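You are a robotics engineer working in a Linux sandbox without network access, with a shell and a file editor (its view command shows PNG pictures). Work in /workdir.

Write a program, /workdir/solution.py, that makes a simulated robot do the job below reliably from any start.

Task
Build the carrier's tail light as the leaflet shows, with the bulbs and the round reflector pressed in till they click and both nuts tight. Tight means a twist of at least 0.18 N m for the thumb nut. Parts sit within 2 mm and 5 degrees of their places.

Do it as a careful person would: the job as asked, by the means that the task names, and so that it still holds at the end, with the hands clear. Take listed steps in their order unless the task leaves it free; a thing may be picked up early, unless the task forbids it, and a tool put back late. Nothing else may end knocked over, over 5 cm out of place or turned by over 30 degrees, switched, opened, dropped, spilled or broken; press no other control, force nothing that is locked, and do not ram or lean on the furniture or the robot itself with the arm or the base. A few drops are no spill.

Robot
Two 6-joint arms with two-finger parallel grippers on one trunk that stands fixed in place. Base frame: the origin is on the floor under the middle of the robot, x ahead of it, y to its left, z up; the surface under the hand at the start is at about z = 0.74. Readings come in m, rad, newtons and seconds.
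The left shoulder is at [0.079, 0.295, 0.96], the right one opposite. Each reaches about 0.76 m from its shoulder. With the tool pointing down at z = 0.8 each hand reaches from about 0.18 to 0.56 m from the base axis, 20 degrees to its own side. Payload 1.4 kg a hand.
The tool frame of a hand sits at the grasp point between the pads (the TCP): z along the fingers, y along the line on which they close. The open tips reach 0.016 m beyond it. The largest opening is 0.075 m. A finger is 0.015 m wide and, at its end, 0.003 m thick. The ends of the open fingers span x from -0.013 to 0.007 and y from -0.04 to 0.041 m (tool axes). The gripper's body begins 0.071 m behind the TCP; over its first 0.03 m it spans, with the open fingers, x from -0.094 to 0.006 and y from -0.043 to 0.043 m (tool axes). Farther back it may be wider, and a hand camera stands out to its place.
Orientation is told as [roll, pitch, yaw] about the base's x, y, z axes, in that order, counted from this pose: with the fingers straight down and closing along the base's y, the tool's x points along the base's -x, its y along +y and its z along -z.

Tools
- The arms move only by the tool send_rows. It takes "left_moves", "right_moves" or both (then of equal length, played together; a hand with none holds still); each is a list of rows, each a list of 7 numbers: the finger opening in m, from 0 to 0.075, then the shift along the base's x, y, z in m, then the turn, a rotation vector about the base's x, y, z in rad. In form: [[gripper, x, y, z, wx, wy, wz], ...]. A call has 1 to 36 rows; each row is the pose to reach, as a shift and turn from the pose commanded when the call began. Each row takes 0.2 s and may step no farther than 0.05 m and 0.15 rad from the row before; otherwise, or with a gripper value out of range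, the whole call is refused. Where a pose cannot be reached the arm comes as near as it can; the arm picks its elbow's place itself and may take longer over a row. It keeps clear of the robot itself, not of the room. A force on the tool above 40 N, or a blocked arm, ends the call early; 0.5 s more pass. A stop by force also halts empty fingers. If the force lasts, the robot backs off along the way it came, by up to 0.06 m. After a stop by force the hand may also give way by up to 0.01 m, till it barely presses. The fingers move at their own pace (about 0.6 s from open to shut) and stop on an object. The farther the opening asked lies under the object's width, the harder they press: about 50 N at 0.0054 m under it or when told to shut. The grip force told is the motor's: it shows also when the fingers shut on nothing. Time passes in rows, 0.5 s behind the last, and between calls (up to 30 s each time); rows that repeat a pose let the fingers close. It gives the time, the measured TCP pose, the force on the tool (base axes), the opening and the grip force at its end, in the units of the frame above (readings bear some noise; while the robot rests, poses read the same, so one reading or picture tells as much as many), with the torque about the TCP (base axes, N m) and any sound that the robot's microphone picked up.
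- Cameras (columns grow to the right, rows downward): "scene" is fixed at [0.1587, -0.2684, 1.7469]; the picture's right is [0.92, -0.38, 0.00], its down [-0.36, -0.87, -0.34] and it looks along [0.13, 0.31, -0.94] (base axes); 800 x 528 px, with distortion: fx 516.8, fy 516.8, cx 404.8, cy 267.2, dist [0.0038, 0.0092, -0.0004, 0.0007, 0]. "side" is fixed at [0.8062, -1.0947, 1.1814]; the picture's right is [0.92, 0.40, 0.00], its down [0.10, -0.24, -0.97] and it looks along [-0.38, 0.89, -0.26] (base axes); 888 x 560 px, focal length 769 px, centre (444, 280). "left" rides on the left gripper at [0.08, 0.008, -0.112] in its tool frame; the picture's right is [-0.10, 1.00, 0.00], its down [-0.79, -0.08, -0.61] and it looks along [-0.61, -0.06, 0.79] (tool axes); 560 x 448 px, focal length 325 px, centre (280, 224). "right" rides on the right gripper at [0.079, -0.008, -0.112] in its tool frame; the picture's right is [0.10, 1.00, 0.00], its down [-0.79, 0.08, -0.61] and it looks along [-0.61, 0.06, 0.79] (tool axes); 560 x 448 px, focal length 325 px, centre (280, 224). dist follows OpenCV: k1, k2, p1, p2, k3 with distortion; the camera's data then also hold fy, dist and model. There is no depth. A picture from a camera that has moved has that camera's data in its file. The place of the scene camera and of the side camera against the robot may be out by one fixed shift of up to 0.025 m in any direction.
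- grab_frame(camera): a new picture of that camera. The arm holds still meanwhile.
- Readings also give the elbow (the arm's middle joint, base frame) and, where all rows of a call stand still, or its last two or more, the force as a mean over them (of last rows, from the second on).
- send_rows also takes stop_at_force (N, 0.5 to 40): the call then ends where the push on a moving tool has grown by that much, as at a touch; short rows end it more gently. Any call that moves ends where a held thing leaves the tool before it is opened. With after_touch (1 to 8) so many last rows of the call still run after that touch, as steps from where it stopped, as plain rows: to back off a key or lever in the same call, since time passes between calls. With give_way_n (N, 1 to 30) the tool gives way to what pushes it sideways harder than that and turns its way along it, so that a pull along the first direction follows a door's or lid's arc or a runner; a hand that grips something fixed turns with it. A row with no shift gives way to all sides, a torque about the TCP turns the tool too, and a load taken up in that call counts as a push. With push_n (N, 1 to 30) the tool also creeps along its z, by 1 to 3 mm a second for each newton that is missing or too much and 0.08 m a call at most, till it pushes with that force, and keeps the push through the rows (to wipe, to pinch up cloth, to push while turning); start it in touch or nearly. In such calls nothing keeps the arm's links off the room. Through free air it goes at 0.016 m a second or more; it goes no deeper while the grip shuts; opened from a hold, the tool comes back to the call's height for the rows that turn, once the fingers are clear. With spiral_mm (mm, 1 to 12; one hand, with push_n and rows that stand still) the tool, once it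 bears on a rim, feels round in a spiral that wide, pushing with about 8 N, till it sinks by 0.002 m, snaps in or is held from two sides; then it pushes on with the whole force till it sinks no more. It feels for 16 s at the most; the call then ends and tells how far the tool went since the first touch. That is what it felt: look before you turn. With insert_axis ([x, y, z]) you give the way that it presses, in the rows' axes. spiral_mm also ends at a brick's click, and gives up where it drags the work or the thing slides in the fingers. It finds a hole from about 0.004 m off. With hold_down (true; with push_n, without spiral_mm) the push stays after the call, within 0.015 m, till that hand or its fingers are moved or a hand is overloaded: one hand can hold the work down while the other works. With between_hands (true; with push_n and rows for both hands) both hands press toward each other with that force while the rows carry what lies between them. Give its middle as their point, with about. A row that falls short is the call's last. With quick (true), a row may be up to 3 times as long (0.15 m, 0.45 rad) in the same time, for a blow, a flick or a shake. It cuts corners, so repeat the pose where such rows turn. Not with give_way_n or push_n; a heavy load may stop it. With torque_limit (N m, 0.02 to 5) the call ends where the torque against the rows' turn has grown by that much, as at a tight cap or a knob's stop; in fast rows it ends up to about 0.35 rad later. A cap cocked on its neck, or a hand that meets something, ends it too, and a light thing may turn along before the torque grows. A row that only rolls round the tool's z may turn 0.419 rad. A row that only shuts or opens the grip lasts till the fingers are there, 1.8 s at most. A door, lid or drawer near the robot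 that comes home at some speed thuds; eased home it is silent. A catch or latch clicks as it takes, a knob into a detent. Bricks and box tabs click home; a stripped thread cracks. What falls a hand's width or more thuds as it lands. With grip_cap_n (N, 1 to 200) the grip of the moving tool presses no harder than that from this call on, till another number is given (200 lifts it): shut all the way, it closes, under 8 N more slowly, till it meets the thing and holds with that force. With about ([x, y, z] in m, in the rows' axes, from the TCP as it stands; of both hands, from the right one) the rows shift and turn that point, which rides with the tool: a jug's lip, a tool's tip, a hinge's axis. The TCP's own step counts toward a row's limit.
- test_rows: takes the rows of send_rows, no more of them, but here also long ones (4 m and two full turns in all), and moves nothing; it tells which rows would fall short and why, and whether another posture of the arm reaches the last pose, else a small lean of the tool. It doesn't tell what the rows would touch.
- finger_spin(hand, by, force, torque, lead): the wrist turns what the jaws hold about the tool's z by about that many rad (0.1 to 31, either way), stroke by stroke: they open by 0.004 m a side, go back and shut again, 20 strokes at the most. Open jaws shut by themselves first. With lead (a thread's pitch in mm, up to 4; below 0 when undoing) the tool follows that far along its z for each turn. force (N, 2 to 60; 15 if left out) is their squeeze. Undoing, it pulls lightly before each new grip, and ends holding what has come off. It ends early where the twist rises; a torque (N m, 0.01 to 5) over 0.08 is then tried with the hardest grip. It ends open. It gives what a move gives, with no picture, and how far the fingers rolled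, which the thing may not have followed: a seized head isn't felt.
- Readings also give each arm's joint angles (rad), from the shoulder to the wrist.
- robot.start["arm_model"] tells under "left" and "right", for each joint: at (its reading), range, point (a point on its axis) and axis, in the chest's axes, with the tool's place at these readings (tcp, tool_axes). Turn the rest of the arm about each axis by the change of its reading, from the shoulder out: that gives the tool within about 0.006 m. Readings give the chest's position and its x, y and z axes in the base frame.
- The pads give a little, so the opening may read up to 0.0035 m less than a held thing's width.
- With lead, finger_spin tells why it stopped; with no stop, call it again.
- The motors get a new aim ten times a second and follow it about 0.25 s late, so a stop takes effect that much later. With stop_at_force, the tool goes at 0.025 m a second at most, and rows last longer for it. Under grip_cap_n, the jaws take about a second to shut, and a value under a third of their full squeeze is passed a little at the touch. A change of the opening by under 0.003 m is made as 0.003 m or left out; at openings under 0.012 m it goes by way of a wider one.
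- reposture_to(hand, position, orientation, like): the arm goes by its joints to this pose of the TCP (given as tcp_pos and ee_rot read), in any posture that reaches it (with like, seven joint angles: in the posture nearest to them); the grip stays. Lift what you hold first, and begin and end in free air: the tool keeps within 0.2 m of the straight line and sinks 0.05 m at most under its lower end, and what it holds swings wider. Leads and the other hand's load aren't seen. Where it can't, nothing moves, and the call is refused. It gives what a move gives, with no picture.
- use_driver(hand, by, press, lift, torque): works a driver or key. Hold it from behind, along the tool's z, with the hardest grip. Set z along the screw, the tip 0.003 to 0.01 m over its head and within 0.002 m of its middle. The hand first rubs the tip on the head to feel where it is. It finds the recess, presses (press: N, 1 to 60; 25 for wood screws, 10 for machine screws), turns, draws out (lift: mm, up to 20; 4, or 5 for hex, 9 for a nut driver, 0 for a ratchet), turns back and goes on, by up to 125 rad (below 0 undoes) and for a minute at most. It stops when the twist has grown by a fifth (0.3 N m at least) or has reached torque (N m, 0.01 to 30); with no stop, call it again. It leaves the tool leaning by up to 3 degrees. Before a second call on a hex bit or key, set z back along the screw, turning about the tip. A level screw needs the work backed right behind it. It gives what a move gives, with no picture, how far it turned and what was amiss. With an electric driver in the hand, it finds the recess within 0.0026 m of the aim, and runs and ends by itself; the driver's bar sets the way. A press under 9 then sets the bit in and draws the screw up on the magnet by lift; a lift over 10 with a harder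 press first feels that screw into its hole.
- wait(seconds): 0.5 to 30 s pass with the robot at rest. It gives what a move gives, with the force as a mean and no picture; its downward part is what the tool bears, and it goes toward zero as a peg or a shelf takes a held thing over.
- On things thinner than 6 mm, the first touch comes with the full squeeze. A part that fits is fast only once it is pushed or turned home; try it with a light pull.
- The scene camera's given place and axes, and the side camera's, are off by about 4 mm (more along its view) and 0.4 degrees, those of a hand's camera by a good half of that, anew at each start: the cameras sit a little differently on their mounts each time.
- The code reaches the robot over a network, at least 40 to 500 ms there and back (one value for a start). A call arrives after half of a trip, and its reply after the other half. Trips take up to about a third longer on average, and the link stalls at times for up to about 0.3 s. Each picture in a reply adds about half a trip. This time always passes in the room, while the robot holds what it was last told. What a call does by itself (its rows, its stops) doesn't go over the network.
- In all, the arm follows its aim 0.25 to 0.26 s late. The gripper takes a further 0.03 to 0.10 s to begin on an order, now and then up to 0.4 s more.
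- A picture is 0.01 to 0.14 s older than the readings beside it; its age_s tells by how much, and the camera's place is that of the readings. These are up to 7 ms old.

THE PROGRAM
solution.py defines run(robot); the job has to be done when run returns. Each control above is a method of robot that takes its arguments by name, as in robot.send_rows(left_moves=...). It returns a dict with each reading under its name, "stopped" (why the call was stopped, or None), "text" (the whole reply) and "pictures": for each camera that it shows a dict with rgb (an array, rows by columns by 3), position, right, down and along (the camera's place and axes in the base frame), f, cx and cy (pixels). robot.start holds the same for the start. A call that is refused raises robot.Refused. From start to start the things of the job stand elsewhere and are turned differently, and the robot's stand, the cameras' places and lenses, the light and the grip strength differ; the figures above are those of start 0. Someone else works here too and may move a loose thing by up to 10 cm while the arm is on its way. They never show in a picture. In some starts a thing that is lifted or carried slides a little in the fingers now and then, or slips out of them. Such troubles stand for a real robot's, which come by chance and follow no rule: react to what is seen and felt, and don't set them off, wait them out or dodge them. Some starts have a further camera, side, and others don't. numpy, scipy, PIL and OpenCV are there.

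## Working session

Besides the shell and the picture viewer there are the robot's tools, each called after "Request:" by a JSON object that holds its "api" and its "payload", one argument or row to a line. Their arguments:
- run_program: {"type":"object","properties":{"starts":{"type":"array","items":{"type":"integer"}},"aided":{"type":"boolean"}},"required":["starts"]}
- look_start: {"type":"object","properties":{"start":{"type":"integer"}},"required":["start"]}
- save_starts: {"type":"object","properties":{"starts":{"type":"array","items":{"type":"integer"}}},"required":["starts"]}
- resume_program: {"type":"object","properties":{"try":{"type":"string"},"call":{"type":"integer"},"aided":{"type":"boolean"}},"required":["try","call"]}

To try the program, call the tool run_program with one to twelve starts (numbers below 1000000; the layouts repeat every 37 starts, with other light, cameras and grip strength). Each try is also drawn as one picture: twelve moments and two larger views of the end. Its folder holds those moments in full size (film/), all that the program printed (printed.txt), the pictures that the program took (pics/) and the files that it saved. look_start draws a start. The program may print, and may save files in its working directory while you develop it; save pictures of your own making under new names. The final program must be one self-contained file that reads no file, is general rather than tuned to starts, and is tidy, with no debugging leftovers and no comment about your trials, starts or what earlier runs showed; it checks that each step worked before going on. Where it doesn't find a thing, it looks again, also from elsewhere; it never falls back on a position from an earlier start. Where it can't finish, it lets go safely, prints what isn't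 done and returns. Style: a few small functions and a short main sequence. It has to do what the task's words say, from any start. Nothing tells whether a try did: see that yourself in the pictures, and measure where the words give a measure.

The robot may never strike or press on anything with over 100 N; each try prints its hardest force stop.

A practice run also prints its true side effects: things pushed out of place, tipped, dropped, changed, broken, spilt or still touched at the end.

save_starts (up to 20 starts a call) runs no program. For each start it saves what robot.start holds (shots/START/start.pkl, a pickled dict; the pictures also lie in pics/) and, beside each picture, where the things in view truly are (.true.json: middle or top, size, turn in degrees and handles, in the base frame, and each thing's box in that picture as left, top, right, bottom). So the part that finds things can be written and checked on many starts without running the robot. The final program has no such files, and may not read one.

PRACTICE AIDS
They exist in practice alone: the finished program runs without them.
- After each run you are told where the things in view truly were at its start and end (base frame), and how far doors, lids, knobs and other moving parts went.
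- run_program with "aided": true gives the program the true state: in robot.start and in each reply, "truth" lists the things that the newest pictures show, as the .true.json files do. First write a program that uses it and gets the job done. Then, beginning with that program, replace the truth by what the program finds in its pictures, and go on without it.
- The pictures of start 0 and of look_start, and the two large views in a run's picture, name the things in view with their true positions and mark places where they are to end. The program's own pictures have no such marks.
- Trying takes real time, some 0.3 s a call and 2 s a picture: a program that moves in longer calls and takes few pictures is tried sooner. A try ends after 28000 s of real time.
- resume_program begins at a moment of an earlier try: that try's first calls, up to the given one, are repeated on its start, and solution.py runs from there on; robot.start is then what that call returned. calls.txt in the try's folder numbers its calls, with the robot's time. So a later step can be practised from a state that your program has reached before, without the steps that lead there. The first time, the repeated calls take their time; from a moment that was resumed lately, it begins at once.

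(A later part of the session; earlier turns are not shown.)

```bash
cd /workdir; cat src/a_geometry.py src/b_models.py
```

```text
import itertools
from dataclasses import dataclass, field, replace
from functools import cached_property, lru_cache

import cv2
import numpy as np
from scipy import ndimage
from scipy.spatial.transform import Rotation

MM, DEG = 1e-3, np.pi / 180
X, Y, Z = np.eye(3)


# ------------------------------------------------------------------ poses

def norm(v):
    return np.linalg.norm(v, axis=-1)


def unit(v):
    return v / np.maximum(norm(v), 1e-12)[..., None]


def dot(a, b):
    return (a * b).sum(-1)


def angle(a, b):
    return np.arccos(np.clip(dot(a, b), -1, 1))


def shift(v):
    v = np.asarray(v, float)
    pose = np.tile(np.eye(4), v.shape[:-1] + (1, 1))
    pose[..., :3, 3] = v
    return pose


def turn(axis, by=1.0):
    v = np.multiply.outer(by, axis)
    pose = shift(0 * v)
    pose[..., :3, :3] = Rotation.from_rotvec(v).as_matrix()
    return pose


def frame(origin, axis, toward=X + 0.01 * Y):
    """The pose at origin with its z along axis and its x on the side of toward."""
    y = unit(np.cross(axis, toward + 1e-9 * Y))
    pose = shift(origin)
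    pose[:3, :3] = np.c_[np.cross(y, axis), y, axis]
    return pose


def carry(pose, points):
    return points @ np.swapaxes(pose[..., :3, :3], -1, -2) + pose[..., None, :3, 3]


def nudge(pose, step):
    """The pose shifted by step[:3] and turned about its own origin by step[3:]."""
    return shift(pose[:3, 3] + step[:3]) @ turn(step[3:]) @ shift(-pose[:3, 3]) @ pose


def between(a, b):
    """The step that nudges pose a to pose b."""
    return np.r_[b[:3, 3] - a[:3, 3], Rotation.from_matrix(b[:3, :3] @ a[:3, :3].T).as_rotvec()]


inverse = np.linalg.inv
DOWN = turn(Y, np.pi)


# ------------------------------------------------------------------ arm kinematics
# Joints: heading, upper arm's elevation, elbow bend, wrist bend, side swing, roll.

SIDES = {'left': 1, 'right': -1}
SHOULDER = np.array([0.06, 0.3, 0.96])
STEP, UPPER, FORE, DROP = 0.02, 0.264, 0.2522, 0.074
WRIST = np.array([-0.0439, 0, -0.1662])
JOINT_AXES = np.array([Z, -Y, Y, -Y, X, Z])
JOINT_MIN = np.array([-2.0, -0.45, 0.12, -0.17, -1.5, -2.05])
JOINT_MAX = np.array([2.0, 2.6, 2.75, 2.8, 1.5, 2.05])


def links(q, side):
    """The poses of the six links and, last, of the tool."""
    offsets = [SHOULDER * [1, side, 1], STEP * X, UPPER * X, FORE * X, -DROP * Z, 0 * Z]
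    local = shift(offsets) @ turn(JOINT_AXES * q[:, None])
    return np.array(list(itertools.accumulate([*local, DOWN @ shift(-WRIST)], np.matmul)))


def joints(tool, side):
    """The joint angles for tool poses; the elbow's bend is zero for those out of reach."""
    x, y, z = (tool[..., :3, k] for k in range(3))
    wrist = tool[..., :3, 3] + tool[..., :3, :3] @ WRIST - SHOULDER * [1, side, 1]
    heading = np.arctan2(wrist[..., 1], wrist[..., 0])
    c, s = np.cos(heading), np.sin(heading)
    lean = np.arctan2(c * z[..., 0] + s * z[..., 1], -z[..., 2])
    swing = np.arcsin(np.clip(c * z[..., 1] - s * z[..., 0], -1, 1))
    ahead = np.stack([np.cos(lean) * c, np.cos(lean) * s, np.sin(lean)], -1)
    roll = np.arctan2(-dot(y, ahead), -dot(x, ahead))
    out = norm(wrist[..., :2]) - STEP - DROP * np.sin(lean)
    up = wrist[..., 2] + DROP * np.cos(lean)
    bend = np.arccos(np.clip((out ** 2 + up ** 2 - UPPER ** 2 - FORE ** 2) / (2 * UPPER * FORE), -1, 1))
    rise = np.arctan2(up, out) + np.arctan2(FORE * np.sin(bend), UPPER + FORE * np.cos(bend))
    return np.stack([heading, rise, bend, lean - rise + bend, swing, roll], -1)


def joint_room(q):
    return np.minimum(q - JOINT_MIN, JOINT_MAX - q).min(-1)
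from a_geometry import *


# ------------------------------------------------------------------ what the things look like
# All places are in the board's frame: the origin lies on the floor under the middle of the
# housing, x points across the housing toward the leaflet, y along it to the left.

TABLE, BOARD, HOUSING = 0.740, 0.749, 0.7626
BOARD_X, BOARD_Y = (-0.1923, 0.1361), 0.3292
SOCKETS = 0.056 * np.arange(2, -3, -1)
STUDS, THREAD_PITCH = (0.168, -0.168), 0.001
SOCKET_TOP, STUD_TOP, TAB_TOP, TAB_X = 0.7804, 0.787, 0.7635, -0.057
RACKS = ((0.027, 3), (-0.028, 2))
RACK_Y, RACK_PITCH, RACK_TOP = -0.268, 0.042, 0.759
BEZEL_REST = np.array([0.097, 0, 0.759])


def line_edge(a, b, outward, rounding, face):
    """Edge points, one a row: place, direction, the side face's normal, the rounding radius and,
    where the side face differs in shade from the top, its height."""
    a, b = np.array(a), np.array(b)
    count = max(2, int(norm(b - a) / (5 * MM)))
    points = a + np.outer(np.arange(count) + 0.5, b - a) / count - rounding * (outward + Z)
    return np.c_[points, np.tile([*unit(b - a), *outward, rounding, face], (count, 1))]


def ring_edge(x, y, z, radius, face=0.0):
    """The top edge of a boss or, with a radius below zero, of a hole."""
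    count = int(8 + abs(radius) / MM)
    around = (np.arange(count) + 0.5) * 2 * np.pi / count
    out = np.c_[np.cos(around), np.sin(around), 0 * around]
    return np.c_[[x, y, z] + radius * out, np.cross(Z, out), out, 0 * around, 0 * around + face]


def box_edges(x0, x1, y0, y1, z, face=0.0, rounding=0.0, corner=2 * MM):
    sides = [((x, y0 + corner, z), (x, y1 - corner, z), normal) for x, normal in ((x0, -X), (x1, X))]
    sides += [((x0 + corner, y, z), (x1 - corner, y, z), normal) for y, normal in ((y0, -Y), (y1, Y))]
    return np.vstack([line_edge(*side, rounding, face) for side in sides])


def block(x0, x1, y0, y1, top):
    """An upright solid as a row: middle, half sizes, turn, rounding radius, top, slope of the top."""
    return [(x0 + x1) / 2, (y0 + y1) / 2, (x1 - x0) / 2, (y1 - y0) / 2, 0, 0, top, 0]


def post(x, y, radius, top):
    return [x, y, 0, 0, 0, radius, top, 0]


def fixture():
    """The edges and the solids of the board with the housing in its cleats."""
    boxes = [(*BOARD_X, -BOARD_Y, BOARD_Y, BOARD)]
    boxes += [(x - 0.0142, x + 0.0142, RACK_Y - half, RACK_Y + half, RACK_TOP)
              for x, holes in RACKS for half in [holes * RACK_PITCH / 2 - 0.0037]]
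    for side in (1, -1):
        boxes += [(*sorted([0.034 * s, 0.0425 * s]), *sorted([0.0841 * side, 0.1575 * side]), 0.7536)
                  for s in (1, -1)]
        boxes += [(-0.0193, 0.0193, *sorted([0.187 * side, 0.1957 * side]), 0.7536)]
    housing, tab = (-0.033, 0.033, -0.186, 0.186, HOUSING), (-0.079, -0.028, -0.025, 0.025, 0.755)
    posts = [(0, y, SOCKET_TOP, 0.011) for y in SOCKETS] + [(0, y, STUD_TOP, 0.002) for y in STUDS]
    posts += [(TAB_X, 0, TAB_TOP, 0.0107), (-0.093, -0.27, 0.758, 0.01)]
    posts += [(0.0901 - 0.072 * (k // 2), 0.302 - 0.068 * (k % 2), 0.7505, 0.0104) for k in range(5)]
    holes = [(0, y, SOCKET_TOP, -0.0077) for y in SOCKETS] + [(TAB_X, 0, TAB_TOP, -0.0045)]
    holes += [(x, RACK_Y + RACK_PITCH * (k - (n - 1) / 2), RACK_TOP, -0.0077) for x, n in RACKS for k in range(n)]
    edges = [box_edges(*box, face=box[4] - BOARD or BOARD - TABLE) for box in boxes]
    edges += [box_edges(-0.1907, -0.1773, -0.055, 0.055, BOARD, face=1)]
    edges += [box_edges(*housing, 0, 3 * MM, 6 * MM), box_edges(*tab, 0, 2 * MM, 4 * MM)]
    edges += [ring_edge(x, y, z, r, face=z - BOARD + 4 * MM) for x, y, z, r in posts + holes]
    solids = [block(*box) for box in boxes + [housing, tab]] + [post(x, y, r, z) for x, y, z, r in posts]
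    return np.vstack(edges), np.array(solids)


FIXTURE_EDGES, FIXTURE_SOLIDS = fixture()
# The table, and the space that the tray of cloths and the folded shirt take beside the board.
FURNITURE = [block(-2, 2, -2, 2, TABLE), block(0.028, 0.32, 0.367, 0.8, 0.782), block(0.06, 0.3, 0.41, 0.8, 0.88),
             block(0.025, 0.38, -0.8, -0.367, 0.772)]


def silhouette(edges, eye):
    """Those edge points that show as one clear line, with their directions."""
    sight = unit(eye - edges[:, :3])
    facing = dot(sight, edges[:, 6:9])
    clear = (facing < 0) | (facing * edges[:, 10] > 0.008 * norm(eye - edges[:, :3]))
    edges, sight = edges[clear], sight[clear]
    out = unit(np.cross(edges[:, 3:6], sight))
    out *= np.sign(dot(out, edges[:, 6:9] + Z))[:, None]
    return edges[:, :3] + out * edges[:, 9:10], edges[:, 3:6]


def distance(points, solids):
    """From each point to each solid; below zero inside."""
    x, y, half_x, half_y, yaw, radius, top, slope = solids.T.astype(np.float32)
    points = points[..., None, :].astype(np.float32)
    dx, dy, c, s = points[..., 0] - x, points[..., 1] - y, np.cos(yaw), np.sin(yaw)
    u, v = abs(c * dx + s * dy) - half_x, abs(c * dy - s * dx) - half_y
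    beside = np.sqrt(np.maximum(u, 0) ** 2 + np.maximum(v, 0) ** 2) + np.minimum(np.maximum(u, v), 0) - radius
    above = (points[..., 2] - top - slope * (c * dx + s * dy)) / np.sqrt(1 + slope ** 2)
    return np.where((beside > 0) & (above > 0), np.sqrt(beside ** 2 + above ** 2), np.maximum(beside, above))


def hidden(points, eye, solids):
    """Whether a solid stands between the eye and each point."""
    sight = unit(eye - points)
    steps = np.array([2, 4, 7, 11, 16, 23, 31, 40, 52, 66]) * MM
    return (distance(points[:, None] + steps[:, None] * sight[:, None], solids) < -0.3 * MM).any((1, 2))


def ground(points):
    on_board = (BOARD_X[0] < points[..., 0]) & (points[..., 0] < BOARD_X[1]) & (abs(points[..., 1]) < BOARD_Y)
    return np.where(on_board, BOARD, TABLE)


class Shape:
    """A turned part. Its section runs from the foot round the outside to the top, as
    (radius, height) in mm, with a third number where the corner shows as a line."""

    def __init__(self, *section):
        self.section = np.array([corner[:2] for corner in section]) * MM
        self.marked = [len(corner) > 2 for corner in section]
        self.radius, self.height = self.section.max(0)
        self.inside = np.zeros((400, 400), np.uint8)
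        cv2.fillPoly(self.inside, [np.round(self.section * 4000).astype(np.int32) + [0, 1]], 1)

    @lru_cache(maxsize=None)
    def outline(self, degrees):
        """The points and directions of its lines, seen from the x side, so far off its axis."""
        eye = self.height / 2 * Z + 0.2 * (np.sin(degrees * DEG) * X + np.cos(degrees * DEG) * Z)
        runs = np.roll(self.section, -1, 0) - self.section
        normals = unit(runs[:, ::-1] * [1, -1])
        points, directions, sources = [], [], []
        for k, (r, z) in enumerate(self.section):
            ring = ring_edge(0, 0, z, r)
            before, after = (dot(eye - ring[:, :3], n[0] * ring[:, 6:9] + n[1] * Z) > 0 for n in normals[[k - 1, k]])
            convex = normals[k - 1] @ runs[k] < 0
            shows = (r > 0) & ((convex & (before != after)) | (self.marked[k] & before & after))
            points += [*ring[shows, :3]]
            directions += [*ring[shows, 3:6]]
            cosine = (r - normals[k, 1] * (eye[2] - z) / max(normals[k, 0], 1e-9)) / max(eye[0], 1e-9)
            if normals[k, 0] > 0 and abs(cosine) < 1:
                count = int(norm(runs[k]) / (3 * MM) + 0.5)
                for side, i in itertools.product((1, -1), range(count)):
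                    plane = np.array([[cosine, side * np.sqrt(1 - cosine ** 2), 0], Z])
                    points.append((self.section[k] + runs[k] * (i + 0.5) / count) @ plane)
                    directions.append(unit(runs[k]) @ plane)
            sources += [k] * (len(points) - len(sources))
        points, directions = np.array(points), np.array(directions)
        rays = points[:, None] + np.arange(1, 60, 0.7)[:, None] * MM * unit(eye - points)[:, None]
        cells = np.clip(np.stack([rays[..., 2] * 4000 + 1.5, norm(rays[..., :2]) * 4000 + 1.5]), 0, 399).astype(int)
        seen = self.inside[cells[0], cells[1]].sum(1) < 3
        points, directions, sources = points[seen], directions[seen], np.array(sources)[seen]
        sight = unit(points - eye)
        normals = unit(np.cross(directions, sight))
        gaps = 0.2 * (sight[:, None] - sight)
        alike = (norm(gaps) < 3 * MM) & (abs(dot(gaps, normals)) < 1.2 * MM) & (abs(normals @ normals.T) > 0.9)
        single = ~(alike & (sources[:, None] < sources)).any(1)
        return points[single], directions[single]


SHAPES = {
    'cup': Shape((11.6, 0, 1), (14.3, 0, 1), (14.3, 7, 1), (18.1, 15, 1), (18.1, 22, 1), (16, 22, 1), (16, 15), (11.8, 7)),
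    'bulb': Shape((0, 0), (6.3, 0), (7.2, 1), (7.2, 15, 1), (9.3, 16), (9.3, 29), (7.6, 33), (4, 35.2), (0, 36)),
    'lens': Shape((21, 0, 1), (26.4, 0), (26.4, 2.7, 1), (23.6, 2.7), (22.5, 46.5, 1), (0, 48), (0, 45), (21, 45)),
    'nut': Shape((3.3, 0, 1), (7, 0, 1), (7, 8, 1), (12.2, 8, 1), (12.2, 19, 1), (3, 19, 1)),
    'reflector': Shape((0, 0), (4, 0), (4, 8), (20, 8), (20, 17, 1), (17.5, 17, 1), (0, 18)),
}


class Bezel:
    """The flat frame; its own x runs across it and its origin is in the middle of its underside."""
    width, length, height, radius = 0.058, 0.3666, 0.009, 0.185
    edges = np.vstack([box_edges(-width / 2, width / 2, -length / 2, length / 2, height, height, corner=12 * MM)]
                      + [ring_edge(0, y, 0.009, -0.0242, 0.009) for y in SOCKETS]
                      + [ring_edge(0, y, 0.009, -0.0033, 0.009) for y in STUDS])


class Leaflet:
    """The leaning sheet; its origin is in the middle of its foot."""
    width, length, height, radius = 0.15, 0.42, 0.258, 0.25
    edges = box_edges(0, 0.298, -0.21, 0.21, 0, face=1)
    edges[:, :9] = (edges[:, :9].reshape(-1, 3) @ turn(Y, -60 * DEG)[:3, :3].T).reshape(-1, 9)


SHAPES.update(bezel=Bezel(), leaflet=Leaflet())


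@dataclass(eq=False)
class Part:
    kind: str
    pose: np.ndarray
    colour: str = ''
    seated: bool = False
    mishaps: int = 0

    @property
    def shape(self):
        return SHAPES[self.kind]

    @property
    def axis(self):
        return self.pose[:3, 2]

    @property
    def middle(self):
        return self.pose[:3, 3] + self.axis * self.shape.height / 2

    @property
    def marks(self):
        """The points of its foot that have to come over their places."""
        return carry(self.pose, np.outer([1, -1], SOCKETS[0] * Y) if self.kind == 'bezel' else 0 * X)

    def at(self, pose):
        return replace(self, pose=pose)

    def lines(self, eye):
        if self.kind in ('bezel', 'leaflet'):
            pose = self.pose
            points, directions = silhouette(self.shape.edges, carry(inverse(pose), eye)[0])
        else:
            pose = frame(self.pose[:3, 3], self.axis, eye - self.middle)
            points, directions = self.shape.outline(2 * round(angle(unit(eye - self.middle), self.axis) / DEG / 2))
        return carry(pose, points), directions @ pose[:3, :3].T

    def balls(self):
        """Points on its skin, as balls of no size."""
        if self.kind == 'bezel':
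            points = self.shape.edges[::6, :3] * [1, 1, 0]
        else:
            rims = self.shape.section[cv2.convexHull(self.shape.section.astype(np.float32), returnPoints=False)[:, 0]]
            points = np.vstack([ring_edge(0, 0, z, r)[::3, :3] for r, z in rims if r])
        return np.c_[carry(self.pose, points), np.zeros(len(points))]

    def solid(self):
        shape, (x, y, z) = self.shape, self.middle
        yaw = np.arctan2(*self.pose[1::-1, 0])
        if self.kind == 'bezel':
            return [x, y, shape.width / 2, shape.length / 2, yaw, 0, z + shape.height / 2, 0]
        if self.kind == 'leaflet':
            x, y, _ = carry(self.pose, shape.width / 2 * X)[0]
            return [x, y, shape.width / 2, shape.length / 2, yaw, 0, z, shape.height / shape.width]
        flat = norm(self.axis[:2])
        top = self.pose[2, 3] + (shape.section @ [flat, self.axis[2]]).max()
        length = max(flat * shape.height / 2 - 0.4 * flat * shape.radius, 0)
        return [x, y, length, 0, np.arctan2(*self.axis[1::-1]), shape.radius, top, 0]


# The finger by its height along the tool: z, x of its back edge, thickness (mm).
FINGER = np.array([(16, -6, 3), (11, -11, 3.7), (5, -17, 5), (-3, -24, 7), (-12, -32, 9.5), (-25, -43, 13),
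                   (-40, -56, 18), (-56, -88, 24), (-71, -94, 27)]) * MM


def finger_points(opening, side):
    return np.array([(x, side * (opening / 2 + y), z) for z, back, thick in FINGER
                     for x in np.linspace(back, 7 * MM, 3) for y in (0, thick)])


BODY_POINTS = np.array(list(itertools.product(np.linspace(-94, 6, 4), np.linspace(-43, 43, 4), (-71, -101)))) * MM


def hand_balls(opening):
    """The hand as balls (x, y, z, radius) in the tool's frame."""
    skin = np.vstack([finger_points(opening, 1), finger_points(opening, -1), BODY_POINTS])
    camera = [(87, 0, -123, 27)] + [(x, 0, -125, 12) for x in (15, 35, 55)]
    wrist = [(-44, 0, -125, 34), (-44, 0, -170, 45), (-80, 0, -175, 40), (-44, 0, -215, 45)]
    return np.vstack([np.c_[skin, np.zeros(len(skin))], np.array(camera + wrist) * MM])
```

```bash
cd /workdir; cat src/c_vision.py src/d_finding.py
```

```text
from b_models import *


# ------------------------------------------------------------------ fitting models to pictures

class View:
    """A picture, the pose of its camera, and the pixels that nothing of the robot covers."""

    def __init__(self, picture, pose):
        self.rgb, self.f, self.pose = picture['rgb'], picture['f'], pose
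        self.centre = np.array([picture['cx'], picture['cy']]) - 0.5
        if 'dist' in picture:
            lens = np.array([[self.f, 0, self.centre[0]], [0, picture.get('fy', self.f), self.centre[1]], Z])
            plain = lens.copy()
            plain[1, 1] = self.f
            self.rgb = cv2.undistort(self.rgb, lens, np.array(picture['dist'], float), None, plain)
        self.smooth = cv2.GaussianBlur(self.rgb, (0, 0), 0.8)
        self.open = np.zeros(self.rgb.shape[:2], np.uint8)
        self.open[4:-4, 4:-4] = 1

    @property
    def eye(self):
        return self.pose[:3, 3]

    @cached_property
    def edges(self):
        return edge_maps(self, 0.3)

    @cached_property
    def broad_edges(self):
        return cv2.dilate(self.edges.astype(np.int16), np.ones((3, 3))).astype(np.int8)

    def pixels(self, points):
        seen = (points - self.eye) @ self.pose[:3, :3]
        return self.f * seen[..., :2] / np.maximum(seen[..., 2:], MM) + self.centre

    def sample(self, image, pixels):
        x, y = np.moveaxis(np.clip(pixels + 0.5, 0, np.array(image.shape[1::-1]) - 1).astype(int), -1, 0)
        return image[y, x]

    def sees(self, points):
        return self.sample(self.open, self.pixels(points)) > 0

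    def blot(self, mask, points, margin):
        """Clears from the mask what lies within the points' hull, or within margin pixels of it."""
        if len(points):
            hull = cv2.convexHull(np.clip(self.pixels(points), -3000, 3000).round().astype(np.int32))
            cv2.fillConvexPoly(mask, hull, 0)
            cv2.polylines(mask, [hull], True, 0, 2 * margin + 1)

    def project(self, points, directions):
        """The pixels of points on lines, and the unit normals of those lines in the picture."""
        pixels = self.pixels(points)
        return pixels, unit(self.pixels(points + 0.1 * MM * directions) - pixels)[:, ::-1] * [1, -1]

    def match(self, points, directions, reach):
        """For each point on a line: how many pixels off the nearest strong edge lies, how far to
        trust that, and how that distance changes as the point shifts."""
        if not len(points):
            return np.zeros(0), np.zeros(0), np.zeros((0, 3))
        pixels, normals = self.project(points, directions)
        steps = np.arange(-reach - 1.5, reach + 1.6, 0.5)
        colours = 0
        for aside in (-1.2, 0, 1.2):
            at = (pixels + aside * normals[:, ::-1] * [1, -1])[:, None] + steps[:, None] * normals[:, None]
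            colours += cv2.remap(self.smooth, at.astype(np.float32), None, cv2.INTER_CUBIC) / 3
        steps, contrast = steps[2:-2], norm(colours[:, 4:] - colours[:, :-4])
        left, middle, right = contrast[:, :-2], contrast[:, 1:-1], contrast[:, 2:]
        peaks = (middle >= left) * (middle > right) * np.sqrt(middle) * np.exp(-(steps[1:-1] / reach) ** 2)
        best = np.arange(len(points)), peaks.argmax(1)
        a, b, c = left[best], middle[best], right[best]
        offsets = steps[1:-1][best[1]] + np.clip(0.25 * (a - c) / np.minimum(a - 2 * b + c, -1e-6), -0.5, 0.5)
        seen = (points - self.eye) @ self.pose[:3, :3]
        slopes = self.f / seen[:, 2:] * np.c_[normals, -dot(normals, seen[:, :2]) / seen[:, 2]]
        return offsets, np.clip((b - 6) / 30, 0, 1) * (peaks[best] > 0), slopes @ self.pose[:3, :3].T


def adjust(prior, doubt, measure, reaches, start=None):
    """The pose that agrees best with a prior of this covariance and with the edges. measure(pose,
    reach) gives their offsets, weights and derivatives. Gives the pose, its covariance, and how much
    of the edges' length was found in place."""
    pose, firmness = prior if start is None else start, inverse(doubt)
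    for reach in reaches:
        offsets, trust, slopes = measure(pose, reach)
        step = np.zeros(6)
        for _ in range(4):
            weighted = slopes.T * trust / (1 + ((offsets - slopes @ step) / (0.35 * reach)) ** 2) / 0.5
            spread = inverse(weighted @ slopes + firmness)
            step = spread @ (weighted @ offsets + firmness @ between(pose, prior))
        pose = nudge(pose, step)
    return pose, spread, np.sqrt(trust) * (abs(offsets - slopes @ step) < 1)


def fixture_lines(view, solids):
    points, directions = silhouette(FIXTURE_EDGES, view.eye)
    seen = view.sees(points)
    seen[seen] = ~hidden(points[seen], view.eye, solids)
    return points[seen], directions[seen]


def edge_maps(view, blur):
    """For each of eight directions, how much more edge there is along it than across it (up to 100).
    All clear edges count alike, and each only along its ridge."""
    image = view.smooth.astype(np.float32)
    gx, gy = cv2.Sobel(image, -1, 1, 0) / 8, cv2.Sobel(image, -1, 0, 1) / 8
    xx, xy, yy = (cv2.transform(a * b, np.ones((1, 3))) for a, b in ((gx, gx), (gx, gy), (gy, gy)))
    faint = 4 + (cv2.blur(image.mean(2), (15, 15)) / 32) ** 2
    scale = view.open / (np.maximum(xx + yy, 2 * cv2.GaussianBlur(xx + yy, (0, 0), 2)) + faint)
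    maps = [cv2.GaussianBlur(((xx - yy) * np.cos(a) + 2 * xy * np.sin(a)) * scale, (0, 0), blur)
            for a in np.arange(8) * np.pi / 4]
    return (np.dstack(maps) * 100).astype(np.int8)


def direction_index(normals):
    return np.round(np.arctan2(normals[:, 1], normals[:, 0]) * 8 / np.pi).astype(int) % 8


def rough_cameras(view, doubt, span=48):
    """A few poses of the camera, drawn by its covariance and then panned, that put the board's edges
    near those in the picture."""
    maps = np.pad(edge_maps(view, 2.5), ((span, span), (span, span), (0, 0))).transpose(2, 0, 1).copy()
    given, options = view.pose, []
    points, directions = (rows[::2] for rows in silhouette(FIXTURE_EDGES, view.eye))
    for step in np.random.default_rng(0).multivariate_normal(np.zeros(6), 1.5 * doubt, 200):
        view.pose = nudge(given, step)
        seen = view.sees(points)
        pixels, normals = view.project(points[seen], directions[seen])
        score = np.zeros((span + 1, span + 1), np.int32)
        for (x, y), k in zip(pixels.round().astype(int), direction_index(normals)):
            score += maps[k, y:y + 2 * span + 1:2, x:x + 2 * span + 1:2]
        y, x = np.array(np.unravel_index(score.argmax(), score.shape)) * 2 - span
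        options.append((score.max(), view.pose @ turn(np.array([y, -x, 0]) / view.f / 1.1)))
    view.pose = given
    return [pose for _, pose in sorted(options, key=lambda option: -option[0])[:5]]


def locate_camera(view, doubt, solids):
    """Corrects the view's pose by the board's edges. Gives the covariance, or None if they don't fit."""
    prior = view.pose
    rough = np.trace(doubt[3:, 3:]) + np.trace(doubt[:3, :3]) / 0.25 ** 2 > 0.035 ** 2

    def measure(pose, reach):
        view.pose = pose
        points, directions = fixture_lines(view, solids)
        offsets, trust, slopes = view.match(points, directions, reach)
        return offsets, trust, -np.c_[slopes, np.cross(points - view.eye, slopes)]

    if rough:
        fits = [adjust(prior, doubt, measure, (9, 7, 5, 4, 3, 2, 2), start) for start in rough_cameras(view, doubt)]
    else:
        fits = [adjust(prior, doubt, measure, (6, 4, 3, 2))]
    pose, spread, view.found = max(fits, key=lambda fit: fit[2].sum())
    found, share = view.found.sum(), view.found.mean() if len(view.found) else 0
    good = found > 100 and share > 0.66 if rough else found > 25 and share > 0.6 or found > 120 and share > 0.48
    view.pose = pose if good else prior
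    return spread if good else None


def fit_part(part, views, doubt, solids=None, reaches=(5, 3, 2, 2)):
    """The part moved to fit the views."""
    lift = shift(part.shape.height / 2 * Z)

    def measure(centre, reach):
        trial, rows = part.at(centre @ inverse(lift)), []
        for view in views:
            points, directions = trial.lines(view.eye)
            if solids is not None:
                seen = view.sees(points) & ~hidden(points, view.eye, solids)
                points, directions = points[seen], directions[seen]
            offsets, trust, slopes = view.match(points, directions, reach)
            trust *= min(1, 20 / (len(points) + 1))
            rows.append((offsets, trust, np.c_[slopes, np.cross(points - trial.middle, slopes)]))
        return map(np.concatenate, zip(*rows))

    return part.at(adjust(part.pose @ lift, doubt, measure, reaches)[0] @ inverse(lift))


def doubt_of(mm, degrees):
    return np.diag(np.r_[np.ones(3) * mm * MM, np.ones(3) * degrees * DEG] ** 2)


def camera_pose(picture):
    pose = shift(picture['position'])
    pose[:3, :3] = Rotation.from_matrix(np.c_[picture['right'], picture['down'], picture['along']]).as_matrix()
    return pose


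def grid(xs, ys, z):
    return np.array(list(itertools.product(xs, ys, [z])))


def find_board(picture):
    """The robot's base in the board's frame, from a picture of the fixed camera."""
    view = View(picture, camera_pose(picture))
    red, _, blue = np.moveaxis(view.smooth.astype(np.float32), -1, 0)
    warmth = (red - blue) / (red + blue + 20)
    wood = np.clip((warmth - np.median(warmth)) * 10, 0, 1)
    maps = edge_maps(view, 2.0) / np.float32(100)
    edges = FIXTURE_EDGES[(FIXTURE_EDGES[:, 9] > 0) | (FIXTURE_EDGES[:, 2] == BOARD)][::5]
    inside = grid((-0.17, -0.11, -0.05, 0.053), np.linspace(-0.31, 0.31, 10), BOARD)
    outside = np.vstack([grid((-0.02, 0.02, -0.21, 0.155), np.linspace(-0.17, 0.17, 7), BOARD),
                         grid(np.linspace(-0.17, 0.12, 6), (-0.345, 0.345), BOARD)])
    places, options = grid(np.arange(0.25, 0.7, 0.005), np.arange(-0.25, 0.25, 0.005), 0), []
    for spin in turn(Z, np.arange(-15, 16, 3) * DEG):
        ways = direction_index(view.project(carry(spin, edges[:, :3]) + 0.45 * X, carry(spin, edges[:, 3:6]))[1])
        cues = [(maps[..., k], point, 1) for k, point in zip(ways, edges[:, :3])]
        cues += [(wood, point, 1) for point in inside] + [(wood, point, -1) for point in outside]
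        score = sum(sign * view.sample(image, view.pixels(places + carry(spin, point))) for image, point, sign in cues)
        options.append((score.max(), shift(places[score.argmax()]) @ spin))
    return inverse(max(options, key=lambda option: option[0])[1])
from c_vision import *


# ------------------------------------------------------------------ finding the loose parts

# The tilts (degrees) at which each kind of part can rest, on the flat or across the board's edge.
RESTS = {'cup': (0, 24, 72, 180), 'bulb': (0, 90), 'lens': (0, 14, 93, 180), 'nut': (0, 60, 90, 180),
         'reflector': (0, 25, 180)}
# Kind and colour in the order of the search: their number, and the circles (height, radius) that they show.
KIT = {('bezel', ''): (1, []),
       ('lens', 'red'): (3, [(48, 22.5)]), ('lens', 'orange'): (1, [(48, 22.5)]), ('lens', 'white'): (1, [(48, 22.5)]),
       ('reflector', 'red'): (1, [(17, 19)]), ('nut', 'brass'): (2, [(17, 12)]),
       ('bulb', 'white'): (5, [(10, 9.7), (27, 9.7)]), ('cup', 'chrome'): (5, [(22, 17), (14, 14)])}


def ramp(value, low, high):
    return np.clip((value - low) / (high - low), 0, 1)


@lru_cache(maxsize=40)
def colour_cue(view, colour, radius):
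    """For each pixel, how much it looks like part of a thing of this colour and size, from 0 to 1."""
    red, green, blue = np.moveaxis(view.smooth.astype(np.float32) + 5, -1, 0)
    redness, yellowness = 1 - green / red, 1 - blue / green
    if colour == 'red':
        return ramp(redness, 0.55, 0.65)
    if colour == 'orange':
        return ramp(yellowness, 0.5, 0.65) * ramp(redness, 0.2, 0.3) * ramp(redness, 0.7, 0.6)
    if colour == 'brass':
        return ramp(yellowness - redness, 0.12, 0.25) * ramp(redness, 0.45, 0.35) * ramp(redness, -0.12, -0.04)
    if colour == 'white':
        width = np.ones(int(3 * radius * view.f / max(view.eye[2] - BOARD, 0.12)), np.uint8)
        around = cv2.morphologyEx(np.where(view.open, blue, 260), cv2.MORPH_OPEN, np.outer(width, width))
        return ramp(blue / around, 1.07, 1.27) * ramp(yellowness, 0.22, 0.15)
    return ramp(redness, 0.55, 0.45)


def resting(kind, place, tilt, heading):
    """The part with its middle over the place and its lowest point as high as the place."""
    shape, pose = SHAPES[kind], turn(Z, heading) @ turn(Y, tilt)
    if kind == 'bezel':
        return Part(kind, shift(place) @ pose)
    pose[:3, 3] = place - pose[:3, 2] * shape.height / 2
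    pose[2, 3] = place[2] + (shape.section @ [np.sin(tilt), -np.cos(tilt)]).max()
    return Part(kind, pose)


def rests(kind, place):
    """The ways in which a part may lie at the place, on each of the levels there."""
    levels = set(ground(place + ring_edge(0, 0, 0, 12 * MM)[:, :3]))
    for level, tilt in itertools.product(levels, np.array(RESTS[kind]) * DEG):
        count = 1 + int(20 * np.sin(tilt) + 0.5)
        yield from (resting(kind, np.r_[place[:2], level], tilt, 2 * np.pi * k / count) for k in range(count))


def rest_doubt(part):
    """How far a part that was guessed so may be off: hardly in tilt if it stands square."""
    tilt = 1 if abs(part.axis[2]) > 0.995 else 5
    return doubt_of(np.array([3, 3, 0.5 + 0.4 * tilt]), np.array([tilt, tilt, 10]))


def worth(view, points):
    """How good the view is for each of these points; zero where it doesn't show them."""
    sight = view.eye - points
    return view.sees(points) * unit(sight)[..., 2] ** 2 / (norm(sight) + 0.1) ** 2


def best_views(views, place, solids, count=4):
    around = place + 15 * MM * np.array([0 * X, X, -X, Y, -Y])
    worths = [(worth(view, around) * ~hidden(around, view.eye, solids)).mean() for view in views]
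    return [views[k] for k in np.argsort(worths)[::-1][:count] if worths[k] > 0.25 * max(worths)]


def likeness(part, views, offsets=np.zeros((1, 3)), solids=None, every=1):
    """How well the part's lines lie along the views' edges if it is shifted by each offset: the mean
    (up to 1), and the sum of what each point has over chance."""
    total, count = 0, 3
    for view in views:
        points, directions = (rows[::every] for rows in part.lines(view.eye))
        shown = slice(None) if solids is None else ~hidden(points, view.eye, solids)
        pixels, normals = view.project(points[shown], directions[shown])
        moved = pixels[:, None] + view.pixels(part.middle + offsets) - view.pixels(part.middle)
        x, y = np.moveaxis(np.clip(moved + 0.5, 0, np.array(view.open.shape[::-1]) - 1).astype(int), -1, 0)
        total += (view.broad_edges if every > 1 else view.edges)[y, x, direction_index(normals)[:, None]].sum(0) / 100
        count += 0.8 * view.open[y, x].sum(0, dtype=int) + 0.2 * len(pixels)
    return total / count, total - 0.2 * count


def best_shifts(parts, views, offsets):
    """Each part shifted to where it fits the views best; the best first."""
    scores = np.array([likeness(part, views, offsets, every=2)[1] for part in parts])
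    return [parts[k].at(shift(offsets[scores[k].argmax()]) @ parts[k].pose) for k in np.argsort(-scores.max(1))]


def colour_share(part, views):
    """How much of the part's coloured end has that colour in the views."""
    size = part.shape
    core = carry(part.pose, np.vstack([ring_edge(0, 0, z * size.height, size.radius / 2)[:, :3] for z in (0.6, 0.85)]))
    shares = [view.sample(colour_cue(view, part.colour, size.radius), view.pixels(core))[view.sees(core)] for view in views]
    return np.r_[0, *shares].mean()


def belief(part, views, solids=None):
    """How sure it is that the part lies so, up to 1, and the weight of that evidence."""
    return np.ravel(likeness(part, views, solids=solids)) * (ramp(colour_share(part, views), -0.1, 0.4) if part.colour else 1)


def identify(part, views, solids, span=12 * MM):
    """The belief in, and the pose of, the part as it fits best near where it is thought to be."""
    steps = np.arange(-span, span + MM, 2 * MM)
    if part.kind == 'bezel':
        guesses = [part.at(part.pose @ spin) for spin in turn(Z, np.arange(-4, 5) * DEG)]
    else:
        views, solids = best_views(views, part.middle, solids), solids[distance(part.middle, solids) < 0.09]
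        guesses = [part, *(part.at(rest.pose) for rest in rests(part.kind, part.middle))]
    if not views:
        return 0, part
    guesses = [part, *best_shifts(guesses, views, grid(steps, steps, 0))[:6]]
    parts = [fit_part(guess, views, rest_doubt(guess), solids, (4, 3, 2, 2)) for guess in guesses]
    best = max(parts, key=lambda option: belief(option, views, solids)[1])
    return belief(best, views, solids)[0], best


def promise(kind, colour, places, views, known):
    """For each place, how much the views show a round thing there, of this size and colour and not yet known."""
    around = np.arange(16) * np.pi / 8
    rays, ways = np.c_[np.cos(around), np.sin(around)], np.arange(16) % 8
    circles = np.array(KIT[kind, colour][1]) * MM
    rims, cores, weights = np.zeros((3, len(circles), len(places))) + np.array([0, 0, 0.5])[:, None, None]
    for view in views:
        new = view.open.copy()
        for part in known:
            view.blot(new, part.lines(view.eye)[0], 2)
        cue = cv2.blur(colour_cue(view, colour, SHAPES[kind].radius) * new, (7, 7))
        edges = cv2.GaussianBlur(view.broad_edges.astype(np.float32) * new[..., None], (0, 0), 1.0) / 100
        for k, (height, radius) in enumerate(circles):
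            seen = view.sample(new, view.pixels(places + height * Z)) > 0
            points = places[seen] + height * Z
            pixels, weight = view.pixels(points)[:, None], worth(view, points)
            spokes = rays * (radius * view.f / norm(view.eye - points))[:, None, None]
            x, y = np.moveaxis(np.clip(pixels + spokes + 0.5, 0, np.array(new.shape[::-1]) - 1).astype(int), -1, 0)
            rims[k, seen] += weight * edges[y, x, ways].mean(1)
            cores[k, seen] += weight * view.sample(cue, pixels + spokes[:, ::4] / 2).mean(1)
            weights[k, seen] += weight
    return (np.maximum(rims, 0) * cores / weights ** 2).max(0)


def apart(part, others):
    return all(distance(part.middle, np.array([other.solid()]))[0] > 4 * MM for other in others)


def search(kind, colour, places, views, known, tries):
    """The parts of one kind and colour that may lie at the places, with the belief in each; the surest first."""
    solids = np.array([*FIXTURE_SOLIDS, *(part.solid() for part in known)])
    if kind == 'bezel':
        xs, ys = np.arange(-0.17, 0.24, 0.004), np.arange(-0.14, 0.14, 0.004)
        guesses = [find_flat(kind, best_views(views, places.mean(0), solids), xs, ys, z, np.arange(-40, 41, 2))
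                   for z in (BOARD, BEZEL_REST[2])]
        return [max((identify(guess, views, solids) for guess in guesses), key=lambda option: option[0])]
    hope, options, found = promise(kind, colour, places, views, known), [], []
    while len(options) < tries and hope.max() > 0.02:
        place = places[hope.argmax()]
        hope[norm(places - place) < 0.6 * SHAPES[kind].radius + 0.012] = 0
        options.append(identify(replace(resting(kind, place, 0, 0), colour=colour), views, solids))
    for score, part in sorted(options, key=lambda option: -option[0]):
        if score > 0.15 and apart(part, known + [other for _, other in found]):
            found.append((score, part))
    return found


def find_flat(kind, views, xs, ys, z, turns):
    """The leaflet or the bezel, standing at one of these places and turns, fitted to the views."""
    options = []
    for spin in turn(Z, turns * DEG):
        places, score = grid(xs, ys, z), 0
        for view in views:
            points, directions = (rows[::4] for rows in Part(kind, shift(places.mean(0)) @ spin).lines(view.eye))
            ways = direction_index(view.project(points, directions)[1])
            score += sum(view.sample(view.broad_edges[..., k], view.pixels(places + point - places.mean(0))).astype(int)
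                         for k, point in zip(ways, points))
        options.append((score.max(), shift(places[score.argmax()]) @ spin))
    guess = Part(kind, max(options, key=lambda option: option[0])[1])
    return fit_part(guess, views, doubt_of(np.array([5, 5, 1]), np.array([0.3, 0.3, 2])), FIXTURE_SOLIDS)
```

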